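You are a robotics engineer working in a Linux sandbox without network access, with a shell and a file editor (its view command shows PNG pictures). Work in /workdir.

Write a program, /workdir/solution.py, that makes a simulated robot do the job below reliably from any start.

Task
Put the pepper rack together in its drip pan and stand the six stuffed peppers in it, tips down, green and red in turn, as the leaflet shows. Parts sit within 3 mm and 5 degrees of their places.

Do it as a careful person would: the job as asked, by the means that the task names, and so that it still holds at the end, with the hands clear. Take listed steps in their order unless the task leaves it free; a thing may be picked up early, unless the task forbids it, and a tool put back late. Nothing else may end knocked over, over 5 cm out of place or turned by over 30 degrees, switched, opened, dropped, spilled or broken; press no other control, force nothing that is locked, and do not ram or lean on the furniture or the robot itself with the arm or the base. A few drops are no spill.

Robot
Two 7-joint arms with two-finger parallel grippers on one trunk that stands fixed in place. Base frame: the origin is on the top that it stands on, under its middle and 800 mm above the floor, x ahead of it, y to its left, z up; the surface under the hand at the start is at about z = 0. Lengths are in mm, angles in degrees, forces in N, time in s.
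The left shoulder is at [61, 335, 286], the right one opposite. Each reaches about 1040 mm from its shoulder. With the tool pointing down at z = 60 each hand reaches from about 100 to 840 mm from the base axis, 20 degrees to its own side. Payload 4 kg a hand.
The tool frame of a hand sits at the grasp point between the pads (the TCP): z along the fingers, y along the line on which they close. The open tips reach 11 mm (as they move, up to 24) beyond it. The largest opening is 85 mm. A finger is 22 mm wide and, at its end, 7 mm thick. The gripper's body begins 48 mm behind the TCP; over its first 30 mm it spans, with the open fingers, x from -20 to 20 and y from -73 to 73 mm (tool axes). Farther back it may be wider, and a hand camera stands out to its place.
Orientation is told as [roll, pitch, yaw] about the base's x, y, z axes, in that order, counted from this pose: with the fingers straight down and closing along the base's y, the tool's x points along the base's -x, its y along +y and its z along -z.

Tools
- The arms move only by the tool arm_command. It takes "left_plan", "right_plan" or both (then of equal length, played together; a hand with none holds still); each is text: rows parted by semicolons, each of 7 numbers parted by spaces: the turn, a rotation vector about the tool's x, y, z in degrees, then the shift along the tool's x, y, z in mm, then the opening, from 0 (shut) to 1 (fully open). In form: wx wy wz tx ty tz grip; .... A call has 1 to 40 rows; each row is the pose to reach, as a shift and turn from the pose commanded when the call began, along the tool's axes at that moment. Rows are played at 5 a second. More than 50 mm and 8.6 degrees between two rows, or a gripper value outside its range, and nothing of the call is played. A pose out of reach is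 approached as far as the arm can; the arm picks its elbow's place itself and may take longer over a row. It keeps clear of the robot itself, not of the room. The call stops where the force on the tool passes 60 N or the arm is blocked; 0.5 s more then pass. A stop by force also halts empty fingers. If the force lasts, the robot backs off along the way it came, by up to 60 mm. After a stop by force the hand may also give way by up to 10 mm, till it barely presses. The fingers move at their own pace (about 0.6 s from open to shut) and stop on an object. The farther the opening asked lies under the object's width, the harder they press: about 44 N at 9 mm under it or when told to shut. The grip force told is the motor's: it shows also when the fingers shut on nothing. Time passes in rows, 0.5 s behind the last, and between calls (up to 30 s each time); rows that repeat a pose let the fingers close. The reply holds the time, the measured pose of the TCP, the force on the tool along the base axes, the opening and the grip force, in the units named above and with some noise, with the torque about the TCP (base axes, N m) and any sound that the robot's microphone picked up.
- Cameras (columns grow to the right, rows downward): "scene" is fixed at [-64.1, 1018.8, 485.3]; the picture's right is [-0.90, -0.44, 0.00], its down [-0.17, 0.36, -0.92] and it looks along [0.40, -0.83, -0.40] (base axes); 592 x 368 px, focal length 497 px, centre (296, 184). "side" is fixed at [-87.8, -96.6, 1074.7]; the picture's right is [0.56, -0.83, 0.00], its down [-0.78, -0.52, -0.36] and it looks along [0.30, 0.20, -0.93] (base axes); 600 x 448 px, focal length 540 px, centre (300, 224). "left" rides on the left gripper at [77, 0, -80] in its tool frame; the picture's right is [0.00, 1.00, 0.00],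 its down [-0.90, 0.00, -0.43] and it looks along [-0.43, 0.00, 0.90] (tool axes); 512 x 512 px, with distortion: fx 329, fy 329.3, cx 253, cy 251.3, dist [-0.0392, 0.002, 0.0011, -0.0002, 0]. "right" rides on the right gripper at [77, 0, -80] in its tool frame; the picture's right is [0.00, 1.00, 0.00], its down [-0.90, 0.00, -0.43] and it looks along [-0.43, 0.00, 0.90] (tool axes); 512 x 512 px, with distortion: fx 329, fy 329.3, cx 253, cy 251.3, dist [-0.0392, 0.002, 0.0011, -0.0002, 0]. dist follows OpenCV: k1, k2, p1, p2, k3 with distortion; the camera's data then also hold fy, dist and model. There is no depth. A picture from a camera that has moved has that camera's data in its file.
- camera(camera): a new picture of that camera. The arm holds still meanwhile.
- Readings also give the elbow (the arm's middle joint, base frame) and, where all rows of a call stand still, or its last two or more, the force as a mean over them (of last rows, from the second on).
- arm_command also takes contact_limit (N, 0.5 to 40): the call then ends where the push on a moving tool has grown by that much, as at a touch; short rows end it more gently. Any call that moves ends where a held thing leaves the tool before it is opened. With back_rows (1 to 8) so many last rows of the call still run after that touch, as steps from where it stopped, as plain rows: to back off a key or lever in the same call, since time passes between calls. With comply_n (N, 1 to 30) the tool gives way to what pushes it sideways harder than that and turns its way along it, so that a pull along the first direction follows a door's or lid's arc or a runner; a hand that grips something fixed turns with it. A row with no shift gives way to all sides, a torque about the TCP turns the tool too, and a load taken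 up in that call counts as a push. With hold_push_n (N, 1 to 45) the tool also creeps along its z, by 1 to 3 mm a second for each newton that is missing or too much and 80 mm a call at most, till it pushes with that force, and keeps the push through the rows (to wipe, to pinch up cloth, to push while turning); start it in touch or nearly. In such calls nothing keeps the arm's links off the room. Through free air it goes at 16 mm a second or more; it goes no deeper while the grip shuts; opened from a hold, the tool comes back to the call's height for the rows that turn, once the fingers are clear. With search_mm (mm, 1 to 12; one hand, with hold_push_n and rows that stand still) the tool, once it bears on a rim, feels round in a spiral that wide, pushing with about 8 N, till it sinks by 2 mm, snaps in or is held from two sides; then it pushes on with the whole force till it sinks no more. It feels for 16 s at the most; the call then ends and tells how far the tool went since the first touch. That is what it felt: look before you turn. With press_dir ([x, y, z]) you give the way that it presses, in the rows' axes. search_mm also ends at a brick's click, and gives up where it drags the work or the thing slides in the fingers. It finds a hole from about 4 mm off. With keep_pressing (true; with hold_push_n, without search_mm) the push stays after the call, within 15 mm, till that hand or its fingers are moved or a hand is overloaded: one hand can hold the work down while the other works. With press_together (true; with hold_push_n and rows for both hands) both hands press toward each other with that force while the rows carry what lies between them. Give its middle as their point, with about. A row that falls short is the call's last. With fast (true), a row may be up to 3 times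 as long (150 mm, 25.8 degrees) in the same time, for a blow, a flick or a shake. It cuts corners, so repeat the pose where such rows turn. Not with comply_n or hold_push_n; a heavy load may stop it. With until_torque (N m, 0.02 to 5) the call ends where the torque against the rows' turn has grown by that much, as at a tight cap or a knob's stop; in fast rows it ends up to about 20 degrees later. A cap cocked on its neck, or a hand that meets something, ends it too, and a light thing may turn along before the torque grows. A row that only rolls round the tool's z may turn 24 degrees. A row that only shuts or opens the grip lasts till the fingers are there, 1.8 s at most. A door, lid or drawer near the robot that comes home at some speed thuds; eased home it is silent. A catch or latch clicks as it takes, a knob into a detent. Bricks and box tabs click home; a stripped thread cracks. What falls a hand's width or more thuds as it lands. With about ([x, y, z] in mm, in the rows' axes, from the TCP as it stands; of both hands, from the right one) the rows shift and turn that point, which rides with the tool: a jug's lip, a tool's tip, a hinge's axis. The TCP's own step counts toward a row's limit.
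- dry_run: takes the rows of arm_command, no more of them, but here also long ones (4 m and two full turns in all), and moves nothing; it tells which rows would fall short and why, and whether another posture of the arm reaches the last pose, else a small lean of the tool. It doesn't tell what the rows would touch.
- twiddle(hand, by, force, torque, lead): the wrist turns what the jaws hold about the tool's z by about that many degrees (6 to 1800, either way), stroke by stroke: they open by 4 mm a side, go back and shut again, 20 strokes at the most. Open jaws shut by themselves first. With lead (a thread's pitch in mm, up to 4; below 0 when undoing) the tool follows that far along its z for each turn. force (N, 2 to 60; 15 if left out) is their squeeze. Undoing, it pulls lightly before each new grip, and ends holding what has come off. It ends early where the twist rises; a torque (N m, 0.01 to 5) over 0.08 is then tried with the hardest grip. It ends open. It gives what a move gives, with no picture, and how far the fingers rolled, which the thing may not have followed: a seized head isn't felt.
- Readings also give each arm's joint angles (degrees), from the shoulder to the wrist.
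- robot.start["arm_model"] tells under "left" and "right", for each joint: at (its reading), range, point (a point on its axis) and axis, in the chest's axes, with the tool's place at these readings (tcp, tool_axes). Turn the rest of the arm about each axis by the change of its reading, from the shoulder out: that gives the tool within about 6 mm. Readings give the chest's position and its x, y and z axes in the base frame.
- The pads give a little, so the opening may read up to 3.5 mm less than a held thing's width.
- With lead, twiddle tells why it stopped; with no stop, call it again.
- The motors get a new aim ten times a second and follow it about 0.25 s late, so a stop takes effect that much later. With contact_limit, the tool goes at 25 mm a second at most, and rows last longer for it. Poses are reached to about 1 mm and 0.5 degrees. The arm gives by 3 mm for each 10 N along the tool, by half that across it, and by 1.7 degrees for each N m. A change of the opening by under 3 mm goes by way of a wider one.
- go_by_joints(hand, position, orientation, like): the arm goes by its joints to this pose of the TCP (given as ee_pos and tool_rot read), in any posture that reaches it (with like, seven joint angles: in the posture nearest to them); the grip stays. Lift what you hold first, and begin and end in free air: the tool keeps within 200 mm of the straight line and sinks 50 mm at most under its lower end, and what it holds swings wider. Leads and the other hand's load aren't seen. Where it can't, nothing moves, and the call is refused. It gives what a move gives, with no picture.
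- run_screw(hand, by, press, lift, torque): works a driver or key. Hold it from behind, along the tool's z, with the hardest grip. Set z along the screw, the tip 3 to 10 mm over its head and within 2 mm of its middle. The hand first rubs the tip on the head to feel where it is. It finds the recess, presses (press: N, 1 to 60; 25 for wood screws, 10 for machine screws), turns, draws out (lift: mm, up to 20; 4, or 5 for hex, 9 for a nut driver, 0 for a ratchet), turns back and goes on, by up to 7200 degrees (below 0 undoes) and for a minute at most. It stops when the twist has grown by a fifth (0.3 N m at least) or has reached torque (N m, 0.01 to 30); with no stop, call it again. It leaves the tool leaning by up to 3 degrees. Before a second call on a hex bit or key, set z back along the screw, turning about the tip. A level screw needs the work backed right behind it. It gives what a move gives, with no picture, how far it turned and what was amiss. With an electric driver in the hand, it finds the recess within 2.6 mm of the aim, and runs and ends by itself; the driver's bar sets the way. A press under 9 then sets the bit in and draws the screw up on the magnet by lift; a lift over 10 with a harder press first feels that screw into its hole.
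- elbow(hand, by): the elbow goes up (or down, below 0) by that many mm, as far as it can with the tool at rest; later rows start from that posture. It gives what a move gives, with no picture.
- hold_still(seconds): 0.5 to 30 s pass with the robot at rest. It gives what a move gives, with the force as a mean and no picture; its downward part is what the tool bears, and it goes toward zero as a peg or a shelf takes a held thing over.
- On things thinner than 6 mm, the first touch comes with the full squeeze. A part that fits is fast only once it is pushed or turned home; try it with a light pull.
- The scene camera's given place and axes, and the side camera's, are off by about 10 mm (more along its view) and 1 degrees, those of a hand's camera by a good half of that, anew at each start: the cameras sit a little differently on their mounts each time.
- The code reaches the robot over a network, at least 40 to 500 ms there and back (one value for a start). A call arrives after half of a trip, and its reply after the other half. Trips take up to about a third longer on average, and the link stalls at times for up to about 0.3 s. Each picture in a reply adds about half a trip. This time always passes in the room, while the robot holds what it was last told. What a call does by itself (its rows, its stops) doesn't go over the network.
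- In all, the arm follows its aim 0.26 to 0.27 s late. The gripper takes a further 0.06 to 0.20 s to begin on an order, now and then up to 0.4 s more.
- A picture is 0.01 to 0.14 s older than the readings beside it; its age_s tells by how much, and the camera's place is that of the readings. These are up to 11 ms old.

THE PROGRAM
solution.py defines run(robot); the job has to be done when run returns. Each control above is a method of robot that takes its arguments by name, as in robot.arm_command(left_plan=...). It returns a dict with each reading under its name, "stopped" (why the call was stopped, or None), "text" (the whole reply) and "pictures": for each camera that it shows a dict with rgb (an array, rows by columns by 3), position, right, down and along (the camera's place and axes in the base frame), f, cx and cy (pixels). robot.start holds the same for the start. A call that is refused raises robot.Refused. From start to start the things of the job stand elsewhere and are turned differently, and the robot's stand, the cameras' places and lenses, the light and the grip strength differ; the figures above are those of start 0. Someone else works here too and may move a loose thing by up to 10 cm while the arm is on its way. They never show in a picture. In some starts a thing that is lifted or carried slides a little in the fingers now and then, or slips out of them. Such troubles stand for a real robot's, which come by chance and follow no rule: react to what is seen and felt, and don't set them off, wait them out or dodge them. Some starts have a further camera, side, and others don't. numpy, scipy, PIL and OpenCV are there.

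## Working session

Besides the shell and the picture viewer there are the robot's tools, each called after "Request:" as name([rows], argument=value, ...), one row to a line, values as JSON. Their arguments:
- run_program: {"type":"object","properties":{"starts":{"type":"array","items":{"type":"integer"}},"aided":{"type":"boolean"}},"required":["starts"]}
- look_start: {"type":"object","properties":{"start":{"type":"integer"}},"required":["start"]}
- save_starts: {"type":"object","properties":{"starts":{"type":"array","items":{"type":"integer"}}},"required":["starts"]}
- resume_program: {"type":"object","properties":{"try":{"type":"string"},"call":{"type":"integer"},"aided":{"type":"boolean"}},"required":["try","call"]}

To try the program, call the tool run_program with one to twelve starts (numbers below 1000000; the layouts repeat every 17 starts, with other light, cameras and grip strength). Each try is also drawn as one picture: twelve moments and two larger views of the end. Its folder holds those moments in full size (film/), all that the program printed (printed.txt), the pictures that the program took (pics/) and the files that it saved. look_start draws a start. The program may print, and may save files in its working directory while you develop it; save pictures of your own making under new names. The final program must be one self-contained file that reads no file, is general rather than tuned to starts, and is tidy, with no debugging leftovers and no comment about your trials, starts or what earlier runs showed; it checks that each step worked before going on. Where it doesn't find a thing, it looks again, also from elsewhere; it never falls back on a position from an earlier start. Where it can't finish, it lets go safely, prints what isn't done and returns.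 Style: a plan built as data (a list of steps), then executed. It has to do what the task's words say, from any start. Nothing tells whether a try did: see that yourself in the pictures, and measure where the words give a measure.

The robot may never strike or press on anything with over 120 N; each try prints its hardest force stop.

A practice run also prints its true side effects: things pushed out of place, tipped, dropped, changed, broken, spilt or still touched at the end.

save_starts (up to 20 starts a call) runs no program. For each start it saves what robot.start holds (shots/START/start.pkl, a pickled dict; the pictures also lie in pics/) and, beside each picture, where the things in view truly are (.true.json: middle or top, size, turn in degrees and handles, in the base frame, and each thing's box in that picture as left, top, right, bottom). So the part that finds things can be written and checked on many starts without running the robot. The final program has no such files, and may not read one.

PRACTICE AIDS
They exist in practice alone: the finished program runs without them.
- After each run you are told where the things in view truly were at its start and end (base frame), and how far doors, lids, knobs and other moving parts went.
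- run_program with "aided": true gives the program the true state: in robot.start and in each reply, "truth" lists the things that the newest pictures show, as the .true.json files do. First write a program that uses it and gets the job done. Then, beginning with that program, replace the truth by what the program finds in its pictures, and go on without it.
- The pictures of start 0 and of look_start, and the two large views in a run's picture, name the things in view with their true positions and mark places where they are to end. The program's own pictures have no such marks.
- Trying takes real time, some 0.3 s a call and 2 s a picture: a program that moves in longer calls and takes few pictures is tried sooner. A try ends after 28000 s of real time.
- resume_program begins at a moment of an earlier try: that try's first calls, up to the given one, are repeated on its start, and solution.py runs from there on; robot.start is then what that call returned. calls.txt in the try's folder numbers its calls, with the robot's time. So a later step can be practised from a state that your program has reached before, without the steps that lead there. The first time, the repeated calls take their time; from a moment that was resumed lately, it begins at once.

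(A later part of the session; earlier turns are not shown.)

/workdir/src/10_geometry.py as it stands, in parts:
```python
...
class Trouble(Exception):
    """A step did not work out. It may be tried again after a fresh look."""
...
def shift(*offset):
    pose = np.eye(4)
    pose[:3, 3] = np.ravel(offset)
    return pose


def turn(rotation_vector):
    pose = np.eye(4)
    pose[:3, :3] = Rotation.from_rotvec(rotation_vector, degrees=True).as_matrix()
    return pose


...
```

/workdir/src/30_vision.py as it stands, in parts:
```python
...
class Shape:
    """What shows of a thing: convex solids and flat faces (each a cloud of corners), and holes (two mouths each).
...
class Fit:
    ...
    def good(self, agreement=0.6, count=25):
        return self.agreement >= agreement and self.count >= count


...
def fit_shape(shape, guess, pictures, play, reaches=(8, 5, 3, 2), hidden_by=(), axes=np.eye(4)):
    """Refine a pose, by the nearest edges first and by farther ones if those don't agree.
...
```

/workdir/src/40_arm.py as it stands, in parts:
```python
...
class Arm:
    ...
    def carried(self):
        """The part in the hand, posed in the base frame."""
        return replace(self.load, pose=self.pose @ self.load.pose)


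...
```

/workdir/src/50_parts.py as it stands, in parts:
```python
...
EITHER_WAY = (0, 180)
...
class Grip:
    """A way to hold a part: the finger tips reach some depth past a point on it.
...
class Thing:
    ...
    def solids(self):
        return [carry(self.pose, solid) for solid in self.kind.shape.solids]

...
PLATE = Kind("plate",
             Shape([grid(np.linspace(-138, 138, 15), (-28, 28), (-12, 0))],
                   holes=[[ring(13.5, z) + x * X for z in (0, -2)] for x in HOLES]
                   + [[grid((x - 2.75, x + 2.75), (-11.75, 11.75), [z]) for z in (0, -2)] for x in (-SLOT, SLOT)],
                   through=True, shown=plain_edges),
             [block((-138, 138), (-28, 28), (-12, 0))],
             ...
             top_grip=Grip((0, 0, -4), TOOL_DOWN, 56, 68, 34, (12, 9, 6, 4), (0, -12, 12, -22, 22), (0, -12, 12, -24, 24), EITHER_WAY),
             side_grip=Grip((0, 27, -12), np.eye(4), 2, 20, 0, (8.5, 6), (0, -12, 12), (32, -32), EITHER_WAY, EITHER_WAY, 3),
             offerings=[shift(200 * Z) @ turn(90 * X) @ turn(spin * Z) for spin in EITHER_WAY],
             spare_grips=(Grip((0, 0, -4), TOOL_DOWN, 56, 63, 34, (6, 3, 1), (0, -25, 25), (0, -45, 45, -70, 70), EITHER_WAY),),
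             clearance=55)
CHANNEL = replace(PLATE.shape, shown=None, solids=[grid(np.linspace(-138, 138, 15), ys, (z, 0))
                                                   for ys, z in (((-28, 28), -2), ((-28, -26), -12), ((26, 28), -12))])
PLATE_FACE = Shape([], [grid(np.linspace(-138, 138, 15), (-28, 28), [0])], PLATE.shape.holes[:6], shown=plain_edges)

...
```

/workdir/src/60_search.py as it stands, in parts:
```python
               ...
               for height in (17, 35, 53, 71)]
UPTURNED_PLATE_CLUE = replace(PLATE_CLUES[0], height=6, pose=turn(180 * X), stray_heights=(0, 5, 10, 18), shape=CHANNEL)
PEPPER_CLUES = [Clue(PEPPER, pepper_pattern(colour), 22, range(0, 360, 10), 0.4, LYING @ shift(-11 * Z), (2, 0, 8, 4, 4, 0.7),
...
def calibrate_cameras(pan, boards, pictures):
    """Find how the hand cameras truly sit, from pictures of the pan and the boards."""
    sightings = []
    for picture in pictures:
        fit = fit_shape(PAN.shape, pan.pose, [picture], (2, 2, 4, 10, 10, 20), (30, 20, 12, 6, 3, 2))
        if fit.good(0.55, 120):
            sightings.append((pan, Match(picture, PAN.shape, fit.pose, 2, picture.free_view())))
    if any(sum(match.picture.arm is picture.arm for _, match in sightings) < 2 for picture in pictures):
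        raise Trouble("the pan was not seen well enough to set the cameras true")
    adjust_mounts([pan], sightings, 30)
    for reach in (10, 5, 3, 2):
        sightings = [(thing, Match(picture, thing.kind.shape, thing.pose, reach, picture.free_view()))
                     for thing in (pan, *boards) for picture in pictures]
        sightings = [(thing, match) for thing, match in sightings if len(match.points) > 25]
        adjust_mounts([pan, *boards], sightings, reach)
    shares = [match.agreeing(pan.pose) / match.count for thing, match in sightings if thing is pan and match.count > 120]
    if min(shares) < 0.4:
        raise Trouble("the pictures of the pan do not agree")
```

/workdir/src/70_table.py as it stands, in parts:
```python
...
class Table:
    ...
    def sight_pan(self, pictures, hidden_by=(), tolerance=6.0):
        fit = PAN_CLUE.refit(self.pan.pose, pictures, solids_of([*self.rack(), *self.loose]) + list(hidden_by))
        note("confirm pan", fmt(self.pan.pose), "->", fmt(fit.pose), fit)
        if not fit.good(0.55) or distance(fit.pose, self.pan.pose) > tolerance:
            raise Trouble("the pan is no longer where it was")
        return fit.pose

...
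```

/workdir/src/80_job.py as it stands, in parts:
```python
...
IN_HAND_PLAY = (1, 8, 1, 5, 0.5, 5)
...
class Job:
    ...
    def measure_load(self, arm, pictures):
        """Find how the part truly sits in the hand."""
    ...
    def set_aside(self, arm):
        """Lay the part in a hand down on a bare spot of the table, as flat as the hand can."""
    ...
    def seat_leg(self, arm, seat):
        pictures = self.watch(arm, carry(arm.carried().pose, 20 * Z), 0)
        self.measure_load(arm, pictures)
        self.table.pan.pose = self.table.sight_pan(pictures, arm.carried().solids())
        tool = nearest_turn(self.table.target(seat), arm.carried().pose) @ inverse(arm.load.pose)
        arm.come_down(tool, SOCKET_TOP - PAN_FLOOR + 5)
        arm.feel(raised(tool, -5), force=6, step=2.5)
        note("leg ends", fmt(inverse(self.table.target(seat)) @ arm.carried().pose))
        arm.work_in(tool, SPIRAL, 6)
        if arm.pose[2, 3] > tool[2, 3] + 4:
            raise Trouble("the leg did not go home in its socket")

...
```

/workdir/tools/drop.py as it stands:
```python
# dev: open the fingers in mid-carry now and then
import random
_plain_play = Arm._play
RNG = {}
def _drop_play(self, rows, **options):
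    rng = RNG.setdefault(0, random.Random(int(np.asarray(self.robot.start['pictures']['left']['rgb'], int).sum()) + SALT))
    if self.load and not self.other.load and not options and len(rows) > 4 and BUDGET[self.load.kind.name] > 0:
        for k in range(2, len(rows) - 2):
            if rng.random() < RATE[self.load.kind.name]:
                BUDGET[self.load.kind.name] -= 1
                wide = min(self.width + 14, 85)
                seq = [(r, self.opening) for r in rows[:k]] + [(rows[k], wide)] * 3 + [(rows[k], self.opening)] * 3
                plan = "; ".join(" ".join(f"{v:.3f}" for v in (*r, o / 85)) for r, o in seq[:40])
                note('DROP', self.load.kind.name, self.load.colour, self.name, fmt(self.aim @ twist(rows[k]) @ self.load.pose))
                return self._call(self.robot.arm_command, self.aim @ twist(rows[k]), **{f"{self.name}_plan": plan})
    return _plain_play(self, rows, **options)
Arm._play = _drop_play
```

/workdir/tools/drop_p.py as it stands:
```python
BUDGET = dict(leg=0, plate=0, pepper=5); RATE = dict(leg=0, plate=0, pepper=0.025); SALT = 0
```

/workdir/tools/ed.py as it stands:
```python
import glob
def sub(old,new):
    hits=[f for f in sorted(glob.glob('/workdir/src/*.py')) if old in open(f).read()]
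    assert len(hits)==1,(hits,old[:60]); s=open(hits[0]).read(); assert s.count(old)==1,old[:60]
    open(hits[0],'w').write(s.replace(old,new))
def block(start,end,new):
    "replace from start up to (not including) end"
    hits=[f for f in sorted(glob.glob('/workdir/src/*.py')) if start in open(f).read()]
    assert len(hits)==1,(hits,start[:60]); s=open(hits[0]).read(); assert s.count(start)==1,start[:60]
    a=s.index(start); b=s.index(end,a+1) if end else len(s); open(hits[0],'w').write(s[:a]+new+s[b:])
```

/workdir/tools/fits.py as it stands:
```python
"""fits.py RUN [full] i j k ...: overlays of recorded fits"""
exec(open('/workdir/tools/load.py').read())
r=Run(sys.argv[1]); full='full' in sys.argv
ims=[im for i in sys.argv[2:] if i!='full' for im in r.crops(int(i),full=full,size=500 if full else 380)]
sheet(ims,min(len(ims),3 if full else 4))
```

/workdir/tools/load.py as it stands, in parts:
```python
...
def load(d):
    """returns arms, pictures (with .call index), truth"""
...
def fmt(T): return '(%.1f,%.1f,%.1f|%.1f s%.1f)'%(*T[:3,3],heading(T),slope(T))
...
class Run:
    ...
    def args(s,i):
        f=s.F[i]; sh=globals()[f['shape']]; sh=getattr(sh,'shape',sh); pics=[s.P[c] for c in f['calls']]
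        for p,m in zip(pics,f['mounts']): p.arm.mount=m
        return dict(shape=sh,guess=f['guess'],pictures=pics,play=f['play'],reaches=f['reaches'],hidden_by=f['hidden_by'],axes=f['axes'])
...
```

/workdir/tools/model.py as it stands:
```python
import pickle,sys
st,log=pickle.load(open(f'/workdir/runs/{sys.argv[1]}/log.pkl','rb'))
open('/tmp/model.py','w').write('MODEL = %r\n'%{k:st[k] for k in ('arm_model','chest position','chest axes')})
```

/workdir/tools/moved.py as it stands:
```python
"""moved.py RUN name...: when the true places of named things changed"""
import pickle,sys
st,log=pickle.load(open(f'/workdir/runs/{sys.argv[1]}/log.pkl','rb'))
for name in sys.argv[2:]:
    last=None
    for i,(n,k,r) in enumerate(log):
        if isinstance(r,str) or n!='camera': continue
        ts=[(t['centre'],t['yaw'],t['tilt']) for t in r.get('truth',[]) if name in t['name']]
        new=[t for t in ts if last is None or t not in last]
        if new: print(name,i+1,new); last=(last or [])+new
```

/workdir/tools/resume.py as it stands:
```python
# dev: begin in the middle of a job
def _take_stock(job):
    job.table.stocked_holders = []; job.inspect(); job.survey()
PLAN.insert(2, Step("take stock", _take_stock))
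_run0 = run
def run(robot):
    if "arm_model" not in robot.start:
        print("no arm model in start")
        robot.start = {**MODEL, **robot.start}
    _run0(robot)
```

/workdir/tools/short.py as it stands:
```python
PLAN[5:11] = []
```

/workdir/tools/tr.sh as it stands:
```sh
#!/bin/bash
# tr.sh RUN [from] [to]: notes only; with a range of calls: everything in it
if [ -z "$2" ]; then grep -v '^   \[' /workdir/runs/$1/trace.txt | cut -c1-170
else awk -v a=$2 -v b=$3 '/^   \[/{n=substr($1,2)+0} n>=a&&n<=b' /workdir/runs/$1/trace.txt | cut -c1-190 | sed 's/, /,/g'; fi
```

```bash
cd /workdir && tools/tr.sh 022_start65 153 163; cat > /tmp/a.py <<'E'
exec(open('/workdir/tools/load.py').read())
import os
r=Run('022_start65')
print([ (i,f['calls'],'%.2f/%d'%(f['agreement'],f['count'])) for i,f in enumerate(r.F) if f['shape']=='PAN' and len(f['calls'])==1 and i<160])
for d in sorted(os.listdir('runs')):
    if d[:3] not in ('019','020','021'): continue
    r=Run(d)
    print(d,' '.join('%s%.2f/%d'%(r.P[f['calls'][0]].arm.name[0],f['agreement'],f['count']) for i,f in enumerate(r.F) if f['shape']=='PAN' and f['reaches'][0]==30))
E
python3 /tmp/a.py
```

```text
   [153] t854 right rows22 [375.3,17.8,103.1] [-2.0,-2.3,-102.5] w 85.3 0.0 F [0.1,-0.6,-0.4]  
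   [154] t855 right rows4 [352.6,66.6,86.6] [-2.6,0.0,-89.8] w 85.3 0.0 F [0.6,0.0,0.5]  
   [155] pic right
confirm plate (324.7,33.9,1.0|90.1 s177.4) -> (324.7,33.8,1.9|90.3 s172.8) 0.70/441 #373
   [156] t857 right rows3 [354.2,66.1,69.7] [-7.4,-0.1,-89.4] w 85.3 0.0 F [0.0,0.6,1.2]  
   [157] t858 right rows2 [354.4,66.4,69.8] [-7.4,-0.1,-89.4] w 20.1 0.1 F [0.1,-0.5,0.4]  
   [158] t862 right rows12 feel [355.5,66.4,25.8] [-7.4,-0.1,-89.8] w 20.1 0.1 F [-0.4,-0.8,1.0] stopped in row 12 (right hand): the force on the tool changed by as much as was asked; 
   [159] t863 right rows2 [355.6,66.5,25.9] [-7.3,0.0,-89.8] w 2.2 32.3 F [0.9,1.3,-0.5]  
   [160] t865 right rows7 [354.5,65.9,84.9] [-7.3,0.1,-89.8] w 2.2 32.6 F [0.0,0.4,-2.6]  
   [161] t869 right rows22 [280.7,39.5,151.0] [-44.5,8.5,-111.3] w 0.1 27.6 F [0.5,0.3,0.3] stopped in row 10 (right hand): the held thing left the tool; the commanded pose is now the 
!! the plate slipped out of the right hand
   [162] t871 right rows2 [280.5,39.9,151.1] [-44.4,8.5,-111.2] w 85.2 0.1 F [0.5,-0.4,-0.6]  
   [163] t874 right rows12 [312.0,-251.4,380.0] [0.1,15.4,-89.8] w 85.2 0.1 F [0.1,-0.4,-0.2]  
[(21, [2], '1.00/32'), (22, [5], '0.95/82'), (23, [7], '1.00/27'), (24, [9], '0.74/277'), (25, [11], '0.90/228'), (26, [14], '0.52/261'), (27, [17], '0.82/239'), (49, [19], '0.90/58'), (50, [21], '0.90/89'), (51, [23], '0.94/31'), (52, [25], '0.78/277'), (53, [28], '0.88/231'), (54, [31], '0.54/262'), (55, [33], '0.82/241'), (77, [35], '0.00/0'), (78, [37], '0.97/63'), (79, [39], '0.88/48'), (80, [41], '0.76/274'), (81, [44], '0.91/227'), (82, [47], '0.55/262'), (83, [49], '0.83/240'), (105, [51], '1.00/32'), (106, [53], '0.96/97'), (107, [55], '0.86/105'), (108, [57], '0.77/277'), (109, [60], '0.89/229'), (110, [63], '0.54/261'),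 (111, [65], '0.82/243'), (133, [67], '1.00/38'), (134, [69], '0.88/65'), (135, [71], '0.00/0'), (136, [73], '0.74/278'), (137, [75], '0.91/222'), (138, [78], '0.57/264'), (139, [80], '0.68/242'), (158, [82], '0.86/138')]
019_start41 r0.95/42 l1.00/149 l1.00/34 r0.99/261 r1.00/238 l1.00/269 l1.00/240
019_start54 r0.97/33 l1.00/160 l1.00/14 r1.00/268 r1.00/226 l1.00/270 l1.00/252
019_start55 r1.00/57 l1.00/147 l0.00/0 r0.99/269 r1.00/245 l1.00/266 l1.00/229
019_start56 r1.00/17 l1.00/140 l1.00/41 r0.97/256 r1.00/225 l1.00/264 l1.00/248
019_start57 r0.00/0 l1.00/102 l1.00/23 r1.00/261 r1.00/231 l1.00/257 l0.98/243
019_start58 r1.00/4 l1.00/147 l1.00/32 r1.00/270 r1.00/251 l1.00/263 l1.00/240
020_start59 r1.00/19 l0.94/87 l1.00/22 r0.99/248 r0.98/241 l1.00/258 l1.00/240
020_start60 r1.00/25 l1.00/145 l0.00/0 r0.98/264 r0.94/248 l1.00/262 l1.00/238
020_start61 r1.00/99 l1.00/93 l0.00/0 r1.00/260 r1.00/241 l0.99/259 l1.00/236
020_start62 r0.83/23 l1.00/95 l1.00/42 r1.00/273 r1.00/247 l1.00/265 l1.00/234
020_start63 r1.00/2 l1.00/142 l1.00/37 r0.99/284 r1.00/249 l0.98/268 l0.99/227
020_start64 r0.00/0 l1.00/116 l1.00/61 r1.00/256 r1.00/244 l1.00/251 l0.98/245
021_start59 r1.00/18 l0.94/87 l1.00/21 r0.99/249 r0.98/240 l1.00/257 l1.00/240
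021_start60 r1.00/26 l1.00/145 l0.00/0 r0.98/263 r0.94/247 l1.00/261 l1.00/237
021_start65 r1.00/34 l1.00/103 l1.00/3 r1.00/267 r1.00/228 l1.00/261 l1.00/249
021_start66 r1.00/63 l0.99/151 l1.00/12 r1.00/261 r1.00/228 l0.90/258 l0.98/248
021_start67 r1.00/9 l1.00/142 l1.00/35 r0.99/266 r1.00/229 l1.00/257 l0.98/247
021_start68 r0.00/0 l1.00/96 l1.00/44 r0.98/252 r1.00/252 l0.99/250 l0.98/237
```

```bash
cd /workdir && cat > /tmp/a.py <<'E'
exec(open('/workdir/tools/load.py').read())
import os
for d in sorted(os.listdir('runs')):
    if d[:3] not in ('019','020','021','022'): continue
    r=Run(d); seen=set()
    for i,f in enumerate(r.F):
        if f['shape']=='PLATE' and len(f['calls'])==2 and tuple(f['play'])==IN_HAND_PLAY and tuple(f['calls']) not in seen:
            seen.add(tuple(f['calls'])); a=r.args(i); out=[]
            for T in (np.eye(4), shift(-2*Z)@turn(180*X)):
                for sh in (PLATE.shape,CHANNEL):
                    q=fit_shape(sh,f['pose']@T,a['pictures'][1:],(0,0,0,0.3,0.3,0.3),(3,2)); out.append('%.2f/%d'%(q.agreement,q.count))
            print(d,i,'%.2f'%f['agreement'],*out)
E
python3 /tmp/a.py; python3 tools/fits.py 022_start65 444
```

```text
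019_start41 113 0.91 0.89/221 0.87/159 0.75/178 0.57/115
019_start41 115 0.86 0.89/200 0.89/150 0.65/178 0.43/127
019_start54 65 0.93 0.87/129 0.89/80 0.67/125 0.37/78
019_start54 67 0.94 0.92/182 0.96/135 0.67/163 0.37/102
019_start55 113 0.94 0.90/213 0.90/153 0.68/171 0.44/120
019_start55 115 0.97 0.94/208 0.94/158 0.74/179 0.54/128
019_start56 65 0.94 0.88/146 0.91/97 0.56/135 0.40/83
019_start56 67 0.94 0.89/195 0.92/145 0.70/170 0.45/115
019_start57 272 0.95 0.91/160 0.95/95 0.63/131 0.17/71
019_start57 274 0.97 0.94/213 0.95/153 0.76/190 0.43/129
019_start58 113 0.89 0.87/230 0.87/166 0.65/207 0.44/144
019_start58 115 0.91 0.91/213 0.91/158 0.66/188 0.42/134
020_start61 146 0.92 0.94/197 0.92/136 0.54/160 0.25/107
020_start61 148 0.95 0.93/203 0.94/148 0.72/179 0.54/123
020_start62 154 0.94 0.92/181 0.96/166 0.65/141 0.45/127
020_start62 156 0.96 0.93/204 0.94/154 0.63/179 0.35/128
020_start63 171 0.96 0.92/182 0.94/172 0.64/139 0.42/137
020_start63 173 0.91 0.92/202 0.91/155 0.65/175 0.46/123
020_start64 253 0.40 0.28/145 0.28/96 0.27/135 0.26/76
020_start64 273 0.95 0.92/193 0.91/141 0.76/171 0.46/120
021_start59 304 0.93 0.89/166 0.92/98 0.52/145 0.07/84
021_start59 306 0.95 0.91/198 0.89/142 0.65/182 0.43/125
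021_start66 131 0.94 0.95/229 0.94/172 0.78/190 0.32/134
021_start66 133 0.99 0.99/221 1.00/160 0.77/183 0.61/139
021_start67 253 0.96 0.94/232 0.95/164 0.69/197 0.43/129
021_start67 255 0.95 0.93/217 0.90/157 0.63/198 0.40/141
021_start68 131 0.95 0.95/200 0.96/151 0.73/156 0.52/107
021_start68 133 0.96 0.96/209 0.97/151 0.68/190 0.42/139
022_start65 444 0.70 0.52/229 0.35/164 0.70/188 0.65/124
022_start65 464 0.73 0.53/218 0.48/157 0.80/201 0.63/144
```

View /workdir/view/a.png

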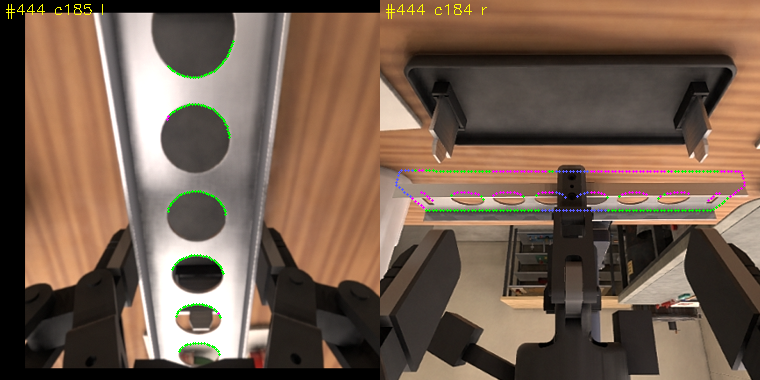

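```bash
cd /workdir && cat > /tmp/e.py <<'E'
exec(open('tools/ed.py').read())
sub('''side_grip=Grip((0, 27, -12), np.eye(4), 2, 20, 0, (8.5, 6), (0, -12, 12), (32, -32), EITHER_WAY, EITHER_WAY, 3),''',
'''side_grip=Grip((0, 0, -12), np.eye(4), 56, 66, 34, (10, 8), (0, -12, 12), (32, -32), EITHER_WAY),''')
sub('''(0, -45, 45, -70, 70), EITHER_WAY),),''','''(0, -45, 45, -70, 70), EITHER_WAY),
                          Grip((0, 27, -12), np.eye(4), 2, 20, 0, (8.5,), (0, -12, 12), (0,), EITHER_WAY, EITHER_WAY, 3)),''')
sub('''        self.measure_load(arm, pictures)
        self.table.sight_pan(pictures[1:], arm.carried().solids(), 2.0)
''','''        self.measure_load(arm, pictures)
        upright, upturned = (fit_shape(CHANNEL, arm.carried().pose @ way_up, pictures[1:], (0, 0, 0, 0.3, 0.3, 0.3), (3, 2))
                             for way_up in (np.eye(4), UPSIDE_DOWN))
        if upturned.agreement > upright.agreement + 0.1:
            arm.load.pose = arm.load.pose @ UPSIDE_DOWN
            self.set_aside(arm)
            raise Trouble("the plate was held upside down")
        self.table.sight_pan(pictures[1:], arm.carried().solids(), 2.0)
''')
sub('''PLATE_FACE = Shape(''','''UPSIDE_DOWN = shift(-2 * Z) @ turn(180 * X)
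PLATE_FACE = Shape(''')
sub("height=6, pose=turn(180 * X), stray_heights=(0, 5, 10, 18)","height=6, pose=UPSIDE_DOWN, stray_heights=(2, 7, 12, 20)")
sub("if fit.good(0.55, 120):","if fit.good(0.45, 120):")
E
python3 /tmp/e.py; python3 tools/build.py tools/short.py tools/rec.py tools/dev.py /tmp/model.py tools/resume.py; grep -c "no arm model" runs/022_start65/printed.txt
```

```text
1976 lines
0
```

Request:
resume_program(try="021_start65", call=179, aided=true)

```text
start 65: the program ran to its end; ended at 830 s after 146 calls; force stops 0; side effects: none; picture: runs/023_start65/film.png
truly, at the start (base frame, mm): drip pan middle [233.0, 29.0, 10.0], turned -90.0 degrees; rack leg middle [226.0, 402.0, 44.0], turned -85.0 degrees; rack leg middle [236.0, 302.0, 44.0], turned -85.0 degrees; holed rack plate middle [366.0, 180.0, 15.0], turned 98.0 degrees; green stuffed pepper middle [217.0, -257.0, 24.0], turned -87.0 degrees; red stuffed pepper middle [221.0, -332.0, 24.0], turned -87.0 degrees; green stuffed pepper middle [336.0, -326.0, 24.0], turned -87.0 degrees; red stuffed pepper middle [225.0, -407.0, 24.0], turned -87.0 degrees; green stuffed pepper middle [340.0, -401.0, 24.0], turned -87.0 degrees; red stuffed pepper middle [332.0, -251.0, 24.0], turned -87.0 degrees; pepper board middle [283.0, -332.0, 6.0], turned -87.0 degrees; leaflet middle [534.0, 389.0, 133.0], turned -88.0 degrees
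truly, at the end (base frame, mm): drip pan middle [233.0, 29.0, 10.0], turned -90.0 degrees; rack leg middle [233.0, -97.0, 40.0], turned -90.0 degrees; rack leg middle [234.0, 155.0, 40.0], turned 90.0 degrees; holed rack plate middle [233.0, 29.0, 56.0], turned 90.0 degrees; green stuffed pepper middle [217.0, -257.0, 24.0], turned -87.0 degrees; red stuffed pepper middle [221.0, -332.0, 24.0], turned -87.0 degrees; green stuffed pepper middle [336.0, -326.0, 24.0], turned -87.0 degrees; red stuffed pepper middle [225.0, -407.0, 24.0], turned -87.0 degrees; green stuffed pepper middle [340.0, -401.0, 24.0], turned -87.0 degrees; red stuffed pepper middle [332.0, -251.0, 24.0], turned -87.0 degrees; leaflet middle [534.0, 389.0, 133.0], turned -88.0 degrees; rack board middle [291.0, 358.0, 13.0], turned -85.0 degrees; pepper board middle [283.0, -332.0, 6.0], turned -87.0 degrees
```

```bash
cd /workdir && tools/tr.sh 023_start65 | grep -v "pepper" | tail -28 | cut -c1-140; python3 tools/moved.py 023_start65 plate; python3 tools/build.py tools/rec.py tools/dev.py tools/drop_p.py tools/drop.py
```

```text
locate leg (258.0,410.0,27.0|-45.0 s90.0) -> (264.0,415.6,15.8|-94.1 s92.6) 0.67/89 #132
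locate leg (302.1,432.6,27.0|140.0 s90.0) -> (296.4,435.6,41.5|28.1 s125.8) 0.28/95 #145
locate leg (270.4,319.9,27.0|-40.0 s90.0) -> (277.3,314.0,13.0|-94.7 s93.1) 0.69/90 #157
locate leg (355.5,-117.5,27.0|-45.0 s90.0) -> (314.7,-115.0,11.4|-146.6 s83.9) 0.50/94 #175
locate leg (232.8,-96.9,4.0|179.9 s0.0) -> (230.8,-97.5,8.8|-180.0 s9.3) 0.96/77 #182
confirm leg (230.8,-97.5,8.8|-180.0 s9.3) -> (230.9,-97.4,8.7|-180.0 s9.7) 0.89/46 #194
load leg [-0.3  1.   0.1 -0.   0.1  2. ] 1.00/66 #195
confirm pan (233.1,29.1,0.0|89.9 s0.0) -> (233.0,28.5,0.0|89.9 s0.0) 1.00/99 #196
leg ends (0.1,-0.2,-0.3|0.0 s0.2)
confirm pan (233.0,28.5,0.0|89.9 s0.0) -> (232.9,28.5,0.0|89.8 s0.0) 0.84/142 #197
measure plate (2.1,3.6,-0.3|0.1 s0.8) 0.16/341 #198
measure leg (0.1,0.0,0.2|0.0 s0.2) 1.00/31 #199
measure leg (0.0,-0.0,0.1|-0.0 s0.3) 0.97/31 #200
== lay the plate over the tabs
locate plate (324.3,34.6,3.9|90.3 s0.4) -> (324.2,34.6,1.0|90.3 s177.3) 0.92/569 #256
confirm plate (324.2,34.6,1.0|90.3 s177.3) -> (324.8,34.4,2.1|90.4 s170.4) 0.73/433 #261
locate plate (472.3,-0.1,-2.0|90.2 s179.8) -> (471.9,0.4,1.2|90.3 s177.2) 0.94/560 #272
confirm plate (471.9,0.4,1.2|90.3 s177.2) -> (472.2,0.4,-0.6|90.2 s179.7) 0.78/411 #274
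load plate [ 0.2  0.6 -0.2 -0.2 -0.1 -0.1] 0.90/252 #275
load plate [-0.5 -0.2 -0.  -0.1  0.2  0.1] 0.96/382 #276
confirm pan (232.9,28.5,0.0|89.8 s0.0) -> (233.1,28.4,0.0|89.8 s0.0) 1.00/97 #279
plate felt (0.8,0.4,0.3|-0.1 s0.2)
load plate [-0.5  0.1 -0.1 -0.   0.2  0. ] 0.98/378 #280
plate ends (0.8,0.3,0.3|-0.1 s0.4)
plate centred (-0.3,-0.4,0.1|-0.3 s0.4)
confirm pan (232.9,28.5,0.0|89.8 s0.0) -> (233.0,28.5,0.0|89.8 s0.0) 1.00/176 #281
measure plate (0.0,0.5,0.8|-0.0 s0.5) 1.00/341 #282
== take the hands clear
plate 2 [([325.0, 34.0, 6.0], 90.0, 180)]
plate 106 [([472.0, 0.0, 6.0], 90.0, 180)]
plate 121 [([379.0, 25.0, 200.0], -179.0, 90)]
plate 132 [([234.0, 29.0, 111.0], 90.0, 0)]
plate 137 [([233.0, 29.0, 56.0], 90.0, 0)]
plate 138 [([233.0, 30.0, 56.0], 90.0, 0)]
1980 lines
```

Request:
run_program(starts=[69,70,71,72], aided=true)

```text
start 69: the program ran to its end; ended at 538 s after 248 calls; force stops 0; side effects: none; picture: runs/024_start69/film.png
truly, at the start (base frame, mm): drip pan middle [354.0, 120.0, 10.0], turned 135.0 degrees; rack leg middle [334.0, 531.0, 44.0], turned -92.0 degrees; rack leg middle [331.0, 431.0, 44.0], turned -92.0 degrees; holed rack plate middle [442.0, 478.0, 22.0], turned -92.0 degrees; green stuffed pepper middle [366.0, -150.0, 24.0], turned -94.0 degrees; red stuffed pepper middle [360.0, -225.0, 24.0], turned -94.0 degrees; green stuffed pepper middle [474.0, -234.0, 24.0], turned -94.0 degrees; red stuffed pepper middle [354.0, -300.0, 24.0], turned -94.0 degrees; green stuffed pepper middle [469.0, -309.0, 24.0], turned -94.0 degrees; red stuffed pepper middle [480.0, -159.0, 24.0], turned -94.0 degrees; pepper board middle [421.0, -233.0, 6.0], turned -94.0 degrees; rack board middle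 [392.0, 479.0, 13.0], turned -92.0 degrees; leaflet middle [632.0, 483.0, 133.0], turned -87.0 degrees
truly, at the end (base frame, mm): drip pan middle [354.0, 120.0, 10.0], turned 135.0 degrees; rack leg middle [443.0, 32.0, 40.0], turned 135.0 degrees; rack leg middle [265.0, 210.0, 40.0], turned -45.0 degrees; holed rack plate middle [354.0, 121.0, 56.0], turned -45.0 degrees; green stuffed pepper middle [431.0, -39.0, 33.0], turned 178.0 degrees; red stuffed pepper middle [360.0, -225.0, 24.0], turned -95.0 degrees; green stuffed pepper middle [418.0, 56.0, 66.0], turned 127.0 degrees; red stuffed pepper middle [354.0, -299.0, 24.0], turned -95.0 degrees; green stuffed pepper middle [366.0, 109.0, 66.0], turned 156.0 degrees; red stuffed pepper middle [480.0, -159.0, 24.0], turned -95.0 degrees; rack board middle [392.0, 479.0, 13.0], turned -92.0 degrees; pepper board middle [421.0, -232.0, 6.0], turned -95.0 degrees; leaflet middle [632.0, 483.0, 133.0], turned -87.0 degrees
stand a green pepper in hole 1: the pepper slipped out of the right hand
stand a green pepper in hole 1: the pepper slipped out of the right hand
stand a green pepper in hole 5: no green pepper is in sight
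stand a green pepper in hole 5: no green pepper is in sight
stand a green pepper in hole 5: no green pepper is in sight
stand a green pepper in hole 5: no green pepper is in sight
stand a green pepper in hole 5: no green pepper is in sight
stand a green pepper in hole 5: no green pepper is in sight
stand a green pepper in hole 5: no green pepper is in sight
stand a green pepper in hole 5: no green pepper is in sight
stand a green pepper in hole 5: no green pepper is in sight
not done: stand a green pepper in hole 5
not done: stand a red pepper in hole 2
not done: stand a red pepper in hole 4
not done: stand a red pepper in hole 6

start 70: the program ran to its end; ended at 636 s after 271 calls; force stops 0; side effects: none; picture: runs/024_start70/film.png
truly, at the start (base frame, mm): drip pan middle [450.0, 89.0, 10.0], turned -176.0 degrees; rack leg middle [256.0, 475.0, 44.0], turned -86.0 degrees; rack leg middle [262.0, 376.0, 44.0], turned -86.0 degrees; holed rack plate middle [369.0, 433.0, 22.0], turned -86.0 degrees; green stuffed pepper middle [279.0, -185.0, 24.0], turned -113.0 degrees; red stuffed pepper middle [250.0, -254.0, 24.0], turned -113.0 degrees; green stuffed pepper middle [356.0, -299.0, 24.0], turned -113.0 degrees; red stuffed pepper middle [221.0, -323.0, 24.0], turned -113.0 degrees; green stuffed pepper middle [327.0, -368.0, 24.0], turned -113.0 degrees; red stuffed pepper middle [385.0, -230.0, 24.0], turned -113.0 degrees; pepper board middle [306.0, -281.0, 6.0], turned -113.0 degrees; leaflet middle [577.0, 416.0, 133.0], turned -90.0 degrees; rack board middle [319.0, 429.0, 13.0], turned -86.0 degrees
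truly, at the end (base frame, mm): drip pan middle [450.0, 89.0, 10.0], turned -176.0 degrees; rack leg middle [324.0, 80.0, 40.0], turned -176.0 degrees; rack leg middle [576.0, 97.0, 40.0], turned -176.0 degrees; holed rack plate middle [450.0, 88.0, 56.0], turned -176.0 degrees; green stuffed pepper middle [380.0, -62.0, 33.0], turned 129.0 degrees; red stuffed pepper middle [250.0, -254.0, 24.0], turned -113.0 degrees; green stuffed pepper middle [360.0, 82.0, 66.0], turned 31.0 degrees; red stuffed pepper middle [221.0, -323.0, 24.0], turned -113.0 degrees; green stuffed pepper middle [432.0, 87.0, 66.0], turned 39.0 degrees; red stuffed pepper middle [385.0, -230.0, 24.0], turned -113.0 degrees; rack board middle [319.0, 429.0, 13.0], turned -86.0 degrees; leaflet middle [577.0, 416.0, 133.0], turned -90.0 degrees; pepper board middle [306.0, -281.0, 6.0], turned -113.0 degrees
stand leg 1 in its socket: the leg slipped out of the left hand
stand a green pepper in hole 3: the pepper slipped out of the right hand
stand a green pepper in hole 3: the pepper slipped out of the right hand
stand a green pepper in hole 5: no green pepper is in sight
stand a green pepper in hole 5: no green pepper is in sight
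stand a green pepper in hole 5: no green pepper is in sight
stand a green pepper in hole 5: no green pepper is in sight
stand a green pepper in hole 5: no green pepper is in sight
stand a green pepper in hole 5: no green pepper is in sight
stand a green pepper in hole 5: no green pepper is in sight
stand a green pepper in hole 5: no green pepper is in sight
stand a green pepper in hole 5: no green pepper is in sight
not done: stand a green pepper in hole 5
not done: stand a red pepper in hole 2
not done: stand a red pepper in hole 4
not done: stand a red pepper in hole 6

start 71: the program ran to its end; ended at 967 s after 425 calls; force stops 0; side effects: none; picture: runs/024_start71/film.png
truly, at the start (base frame, mm): drip pan middle [289.0, 66.0, 10.0], turned -10.0 degrees; rack leg middle [236.0, 396.0, 44.0], turned -84.0 degrees; rack leg middle [247.0, 296.0, 44.0], turned -84.0 degrees; holed rack plate middle [350.0, 358.0, 22.0], turned -84.0 degrees; green stuffed pepper middle [259.0, -188.0, 24.0], turned -103.0 degrees; red stuffed pepper middle [242.0, -262.0, 24.0], turned -103.0 degrees; green stuffed pepper middle [355.0, -287.0, 24.0], turned -103.0 degrees; red stuffed pepper middle [226.0, -335.0, 24.0], turned -103.0 degrees; green stuffed pepper middle [338.0, -360.0, 24.0], turned -103.0 degrees; red stuffed pepper middle [371.0, -213.0, 24.0], turned -103.0 degrees; leaflet middle [551.0, 406.0, 133.0], turned -88.0 degrees; pepper board middle [302.0, -278.0, 6.0], turned -103.0 degrees; rack board middle [301.0, 352.0, 13.0], turned -84.0 degrees
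truly, at the end (base frame, mm): drip pan middle [289.0, 66.0, 10.0], turned -10.0 degrees; rack leg middle [236.0, 388.0, 44.0], turned -83.0 degrees; rack leg middle [413.0, 45.0, 40.0], turned -10.0 degrees; holed rack plate middle [350.0, 356.0, 22.0], turned -83.0 degrees; green stuffed pepper middle [259.0, -188.0, 24.0], turned -103.0 degrees; red stuffed pepper middle [242.0, -262.0, 24.0], turned -103.0 degrees; green stuffed pepper middle [355.0, -287.0, 24.0], turned -103.0 degrees; red stuffed pepper middle [226.0, -335.0, 24.0], turned -103.0 degrees; green stuffed pepper middle [338.0, -360.0, 24.0], turned -103.0 degrees; red stuffed pepper middle [371.0, -213.0, 24.0], turned -103.0 degrees; leaflet middle [551.0, 406.0, 133.0], turned -88.0 degrees; rack board middle [301.0, 350.0, 13.0], turned -83.0 degrees; pepper board middle [302.0, -278.0, 6.0], turned -103.0 degrees
stand leg 2 in its socket: the leg is no longer where it was
stand leg 2 in its socket: no  leg is in sight
stand leg 2 in its socket: no  leg is in sight
stand leg 2 in its socket: no  leg is in sight
stand leg 2 in its socket: no  leg is in sight
stand leg 2 in its socket: no  leg is in sight
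stand leg 2 in its socket: no  leg is in sight
stand leg 2 in its socket: no  leg is in sight
stand leg 2 in its socket: no  leg is in sight
not done: stand leg 2 in its socket
not done: lay the plate over the tabs
not done: stand a green pepper in hole 1
not done: stand a green pepper in hole 3
not done: stand a green pepper in hole 5
not done: stand a red pepper in hole 2
not done: stand a red pepper in hole 4
not done: stand a red pepper in hole 6

start 72: the program ran to its end; ended at 938 s after 411 calls; force stops 0; side effects: none; picture: runs/024_start72/film.png
truly, at the start (base frame, mm): drip pan middle [431.0, 6.0, 10.0], turned 131.0 degrees; rack leg middle [293.0, 406.0, 44.0], turned -95.0 degrees; rack leg middle [284.0, 306.0, 44.0], turned -95.0 degrees; holed rack plate middle [320.0, 485.0, 10.0], turned 176.0 degrees; green stuffed pepper middle [334.0, -248.0, 24.0], turned -84.0 degrees; red stuffed pepper middle [341.0, -323.0, 24.0], turned -84.0 degrees; green stuffed pepper middle [456.0, -311.0, 24.0], turned -84.0 degrees; red stuffed pepper middle [349.0, -397.0, 24.0], turned -84.0 degrees; green stuffed pepper middle [463.0, -386.0, 24.0], turned -84.0 degrees; red stuffed pepper middle [448.0, -237.0, 24.0], turned -84.0 degrees; pepper board middle [403.0, -320.0, 6.0], turned -84.0 degrees; rack board middle [348.0, 350.0, 13.0], turned -95.0 degrees; leaflet middle [592.0, 390.0, 133.0], turned -90.0 degrees
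truly, at the end (base frame, mm): drip pan middle [431.0, 6.0, 10.0], turned 131.0 degrees; rack leg middle [348.0, 100.0, 40.0], turned 131.0 degrees; rack leg middle [514.0, -89.0, 40.0], turned 131.0 degrees; holed rack plate middle [431.0, 5.0, 56.0], turned 131.0 degrees; green stuffed pepper middle [395.0, 46.0, 66.0], turned 163.0 degrees; red stuffed pepper middle [420.0, 20.0, 66.0], turned 143.0 degrees; green stuffed pepper middle [491.0, -63.0, 66.0], turned -97.0 degrees; red stuffed pepper middle [400.0, 26.0, 20.0], turned -121.0 degrees; green stuffed pepper middle [443.0, -8.0, 66.0], turned 164.0 degrees; red stuffed pepper middle [467.0, -35.0, 66.0], turned 145.0 degrees; rack board middle [349.0, 345.0, 13.0], turned -95.0 degrees; pepper board middle [403.0, -319.0, 6.0], turned -84.0 degrees; leaflet middle [592.0, 390.0, 133.0], turned -90.0 degrees
lay the plate over the tabs: the fingers did not get hold of the plate
lay the plate over the tabs: the fingers find no room round the plate
lay the plate over the tabs: the plate slipped out of the left hand
stand a green pepper in hole 1: the pepper slipped out of the left hand
stand a red pepper in hole 6: the pepper slipped out of the left hand
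stand a red pepper in hole 6: no red pepper is in sight
stand a red pepper in hole 6: no red pepper is in sight
stand a red pepper in hole 6: no red pepper is in sight
stand a red pepper in hole 6: the fingers find no room round the pepper
stand a red pepper in hole 6: no red pepper is in sight
stand a red pepper in hole 6: no red pepper is in sight
stand a red pepper in hole 6: no red pepper is in sight
stand a red pepper in hole 6: no red pepper is in sight
not done: stand a red pepper in hole 6
```

```bash
cd /workdir; tools/tr.sh 024_start71 | grep -v -E "pepper|measure" | sed -n 1,34p | cut -c1-130; python3 tools/moved.py 024_start71 "rack leg" "rack board"; tools/tr.sh 024_start71 30 36
```

```text
== find the pan and the parts
found  plate (344.1,350.3,33.7|95.6 s2.8) 0.90/369 #5
== set the cameras true
found  plate (351.1,357.3,28.0|96.1 s0.3) 0.91/354 #28
mounts [array([-0.9,  0.4, -0.4, -5.5,  1.8,  4.9]), array([-0.8,  0.3,  0.1,  0.8,  2.1, -1.9])] (288.9,66.3,-0.0|170.2 s0.0)
== stand leg 1 in its socket
confirm leg (247.3,293.1,8.0|6.1 s0.0) -> (247.4,292.4,8.0|6.9 s1.6) 0.67/24 #46
load leg [-1.3 -0.6 -0.4  0.   0.1  2.9] 0.92/61 #48
confirm pan (288.9,66.3,-0.0|170.2 s0.0) -> (289.0,66.4,-0.0|170.3 s0.0) 0.92/214 #49
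leg ends (-0.4,-0.2,10.0|-179.8 s0.2)
worked in 1 [-0.2 -0.8 -2.7]
confirm pan (289.0,66.4,-0.0|170.3 s0.0) -> (289.3,66.2,-0.0|170.2 s0.0) 1.00/206 #50
== stand leg 2 in its socket
confirm leg (236.7,392.5,8.0|6.1 s0.0) -> (236.9,391.2,8.0|5.7 s0.9) 0.40/45 #54
!! the leg is no longer where it was
found  plate (350.8,356.0,28.8|96.4 s1.8) 0.94/381 #61
confirm pan (289.6,67.0,0.0|170.3 s0.0) -> (289.2,66.4,0.0|170.3 s0.0) 1.00/191 #73
== stand leg 2 in its socket
locate leg (236.0,392.7,8.0|6.4 s0.0) -> (236.0,392.0,8.1|7.4 s1.8) 0.38/73 #77
locate leg (247.2,293.4,8.0|6.4 s0.0) -> (245.4,293.0,12.8|-173.9 s12.3) 0.22/72 #99
locate leg (271.9,397.8,8.0|-85.0 s90.0) -> (265.0,376.2,20.7|-91.1 s81.0) 0.48/136 #106
locate leg (201.0,286.9,8.0|100.0 s90.0) -> (194.4,290.4,4.9|99.1 s100.7) 0.49/132 #118
locate leg (232.8,195.6,8.0|-175.0 s90.0) -> (199.2,284.7,9.3|96.3 s90.8) 0.60/119 #132
locate leg (167.6,54.9,27.0|-145.0 s90.0) -> (176.5,49.3,32.4|170.9 s89.6) 0.54/106 #147
locate leg (224.6,302.6,27.0|140.0 s90.0) -> (210.9,291.5,13.3|54.2 s103.7) 0.60/88 #160
locate leg (360.0,-404.5,27.0|45.0 s90.0) -> (323.9,-494.8,37.8|83.8 s102.6) 0.04/101 #166
locate leg (187.4,132.9,27.0|40.0 s90.0) -> (166.0,43.1,29.5|169.3 s90.8) 0.57/107 #179
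locate leg (165.4,88.3,4.0|-99.7 s0.0) -> (165.8,92.0,13.3|80.8 s24.3) 0.49/65 #199
!! no  leg is in sight
found  plate (348.0,356.6,19.4|95.9 s3.0) 0.80/238 #206
confirm pan (289.4,66.9,0.0|170.2 s0.0) -> (288.5,66.5,0.0|170.2 s0.0) 1.00/189 #220
== stand leg 2 in its socket
locate leg (235.6,392.8,8.0|6.6 s0.0) -> (233.5,392.0,12.8|-173.7 s9.5) 0.35/72 #232
locate leg (247.1,293.5,8.0|6.6 s0.0) -> (250.8,294.3,17.3|6.8 s25.0) 0.25/73 #242
rack leg 2 [([236.0, 396.0, 44.0], -84.0, 0), ([247.0, 296.0, 44.0], -84.0, 0)]
rack leg 26 [([236.0, 388.0, 44.0], -83.0, 9), ([413.0, 43.0, 71.0], -10.0, 0)]
rack leg 38 [([413.0, 45.0, 40.0], -10.0, 0)]
rack board 2 [([301.0, 352.0, 13.0], -84.0, 0)]
rack board 26 [([301.0, 350.0, 13.0], -83.0, 0)]
   [30] t78 left rows10 feel [413.8,52.9,85.1] [-1.7,23.5,79.9] w 4.2 23.2 F [0.5,0.6,0.4] stopped in row 6 (left hand): the force on the tool changed by as much as was asked; the comm
leg ends (-0.4,-0.2,10.0|-179.8 s0.2)
   [31] t84 left rows27 [414.0,51.7,72.4] [-1.1,23.5,79.9] w 4.2 23.8 F [-3.0,0.7,6.7]  
worked in 1 [-0.2 -0.8 -2.7]
   [32] t85 left rows2 [413.9,51.7,72.3] [-1.0,23.4,80.0] w 29.8 0.0 F [-0.3,0.9,0.3]  
   [33] t87 left rows7 [415.2,52.3,130.6] [-1.5,23.7,79.8] w 29.8 0.0 F [-0.5,0.4,-0.4]  
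   [34] t89 left rows2 [415.2,52.3,130.4] [-1.4,23.7,79.8] w 85.2 0.1 F [-0.2,0.1,0.3]  
   [35] t95 right rows24 [362.9,-389.6,294.1] [1.4,-1.0,-174.1] w 85.0 0.0 F [-0.6,-0.6,0.0]  
   [36] t96 right rows3 [360.7,-399.5,299.6] [0.1,0.2,-179.7] w 85.0 0.0 F [0.6,0.7,-0.5]  
```

```bash
cd /workdir && tools/tr.sh 024_start71 15 27 | grep -v -E "pepper"; python3 tools/fits.py 024_start71 46 54 77; python3 - <<'E'
exec(open('/workdir/tools/load.py').read())
r=Run('024_start71')
for i,f in enumerate(r.F[:60]):
    if 'BOARD' in f['shape'] or 'LEG' in f['shape']: print(i,f['shape'],f['calls'],fmt(f['pose']),'%.2f/%d'%(f['agreement'],f['count']))
E
```

```text
   [15] pic left
found  plate (351.1,357.3,28.0|96.1 s0.3) 0.91/354 #28
mounts [array([-0.9, 0.4,-0.4,-5.5, 1.8, 4.9]),array([-0.8, 0.3, 0.1, 0.8, 2.1,-1.9])] (288.9,66.3,-0.0|170.2 s0.0)
== stand leg 1 in its socket
   [16] t51 left rows9 [252.2,294.0,136.9] [0.1,23.1,6.1] w 85.3 0.0 F [-0.1,0.0,-0.3]  
   [17] pic left
confirm leg (247.3,293.1,8.0|6.1 s0.0) -> (247.4,292.4,8.0|6.9 s1.6) 0.67/24 #46
   [18] t53 left rows3 [253.1,291.3,121.9] [1.6,23.0,7.7] w 85.3 0.1 F [0.3,0.4,0.6]  
   [19] t54 left rows2 [253.1,291.4,121.9] [1.6,23.0,7.7] w 30.5 0.0 F [-0.6,0.1,-0.4]  
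   [20] t57 left rows12 feel [253.9,290.8,76.4] [1.6,23.1,7.6] w 30.5 0.0 F [-0.8,-0.4,0.4]  
   [21] t59 left rows2 [254.2,291.4,76.8] [1.9,23.2,7.6] w 4.2 23.6 F [0.2,1.4,0.8]  
   [22] t61 left rows7 [253.4,290.7,137.0] [1.8,23.1,7.7] w 4.2 23.3 F [0.0,-0.4,0.0]  
   [23] t64 left rows12 [414.3,49.7,103.9] [0.1,23.2,80.2] w 4.2 23.4 F [-0.8,0.1,-1.1]  
   [24] t69 right rows21 [353.1,-210.0,238.7] [22.0,-22.5,-108.2] w 85.0 0.0 F [-0.4,0.1,0.0]  
   [25] t73 right rows17 [287.1,65.3,199.0] [0.1,-34.5,-9.7] w 85.0 0.0 F [0.8,-0.3,0.8]  
   [26] pic right
   [27] pic left
load leg [-1.3 -0.6 -0.4  0.   0.1  2.9] 0.92/61 #48
confirm pan (288.9,66.3,-0.0|170.2 s0.0) -> (289.0,66.4,-0.0|170.3 s0.0) 0.92/214 #49
1 RACK_BOARD [2, 4, 6] (294.0,344.7,0.0|95.7 s0.0) 0.60/272
2 PEPPER_BOARD [2, 4, 6] (301.8,-287.1,0.0|77.2 s0.0) 0.56/264
17 STANDING_LEG [2, 4, 6] (358.7,300.7,8.0|-174.4 s0.1) 0.25/28
18 STANDING_LEG [2, 4, 6] (348.9,400.5,8.0|-174.4 s0.1) 0.28/25
19 STANDING_LEG [2, 4, 6] (229.4,388.7,8.0|5.7 s0.1) 0.56/16
20 STANDING_LEG [2, 4, 6] (239.5,289.3,8.0|5.7 s0.2) 0.32/34
42 STANDING_LEG [2, 4, 6] (236.7,392.4,8.0|6.1 s0.1) 0.53/15
43 STANDING_LEG [2, 4, 6] (247.5,293.2,8.0|6.1 s0.1) 0.60/30
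44 STANDING_LEG [2, 4, 6] (366.6,305.8,8.0|-173.9 s0.0) 0.00/2
45 STANDING_LEG [2, 4, 6] (355.9,405.3,8.0|-173.9 s0.0) 0.45/11
46 STANDING_LEG [17] (247.4,292.4,8.0|6.9 s1.6) 0.67/24
47 LEG_TOP [17] (247.3,293.1,8.0|5.5 s0.5) 0.34/47
48 LEG [27, 26] (411.4,43.4,32.7|80.1 s1.5) 0.92/61
52 LEG_TOP [38] (413.4,44.6,4.1|-99.8 s0.1) 1.00/31
53 LEG_TOP [38] (165.0,87.8,4.2|-99.8 s1.8) 0.27/33
54 STANDING_LEG [40] (236.9,391.2,8.0|5.7 s0.9) 0.40/45
55 LEG_TOP [40] (236.7,392.6,8.0|6.1 s0.3) 0.12/42
57 RACK_BOARD [42, 44, 47] (301.2,349.8,0.0|96.4 s0.0) 0.99/298
58 PEPPER_BOARD [42, 44, 47] (302.5,-277.6,0.0|77.5 s0.0) 1.00/245
```

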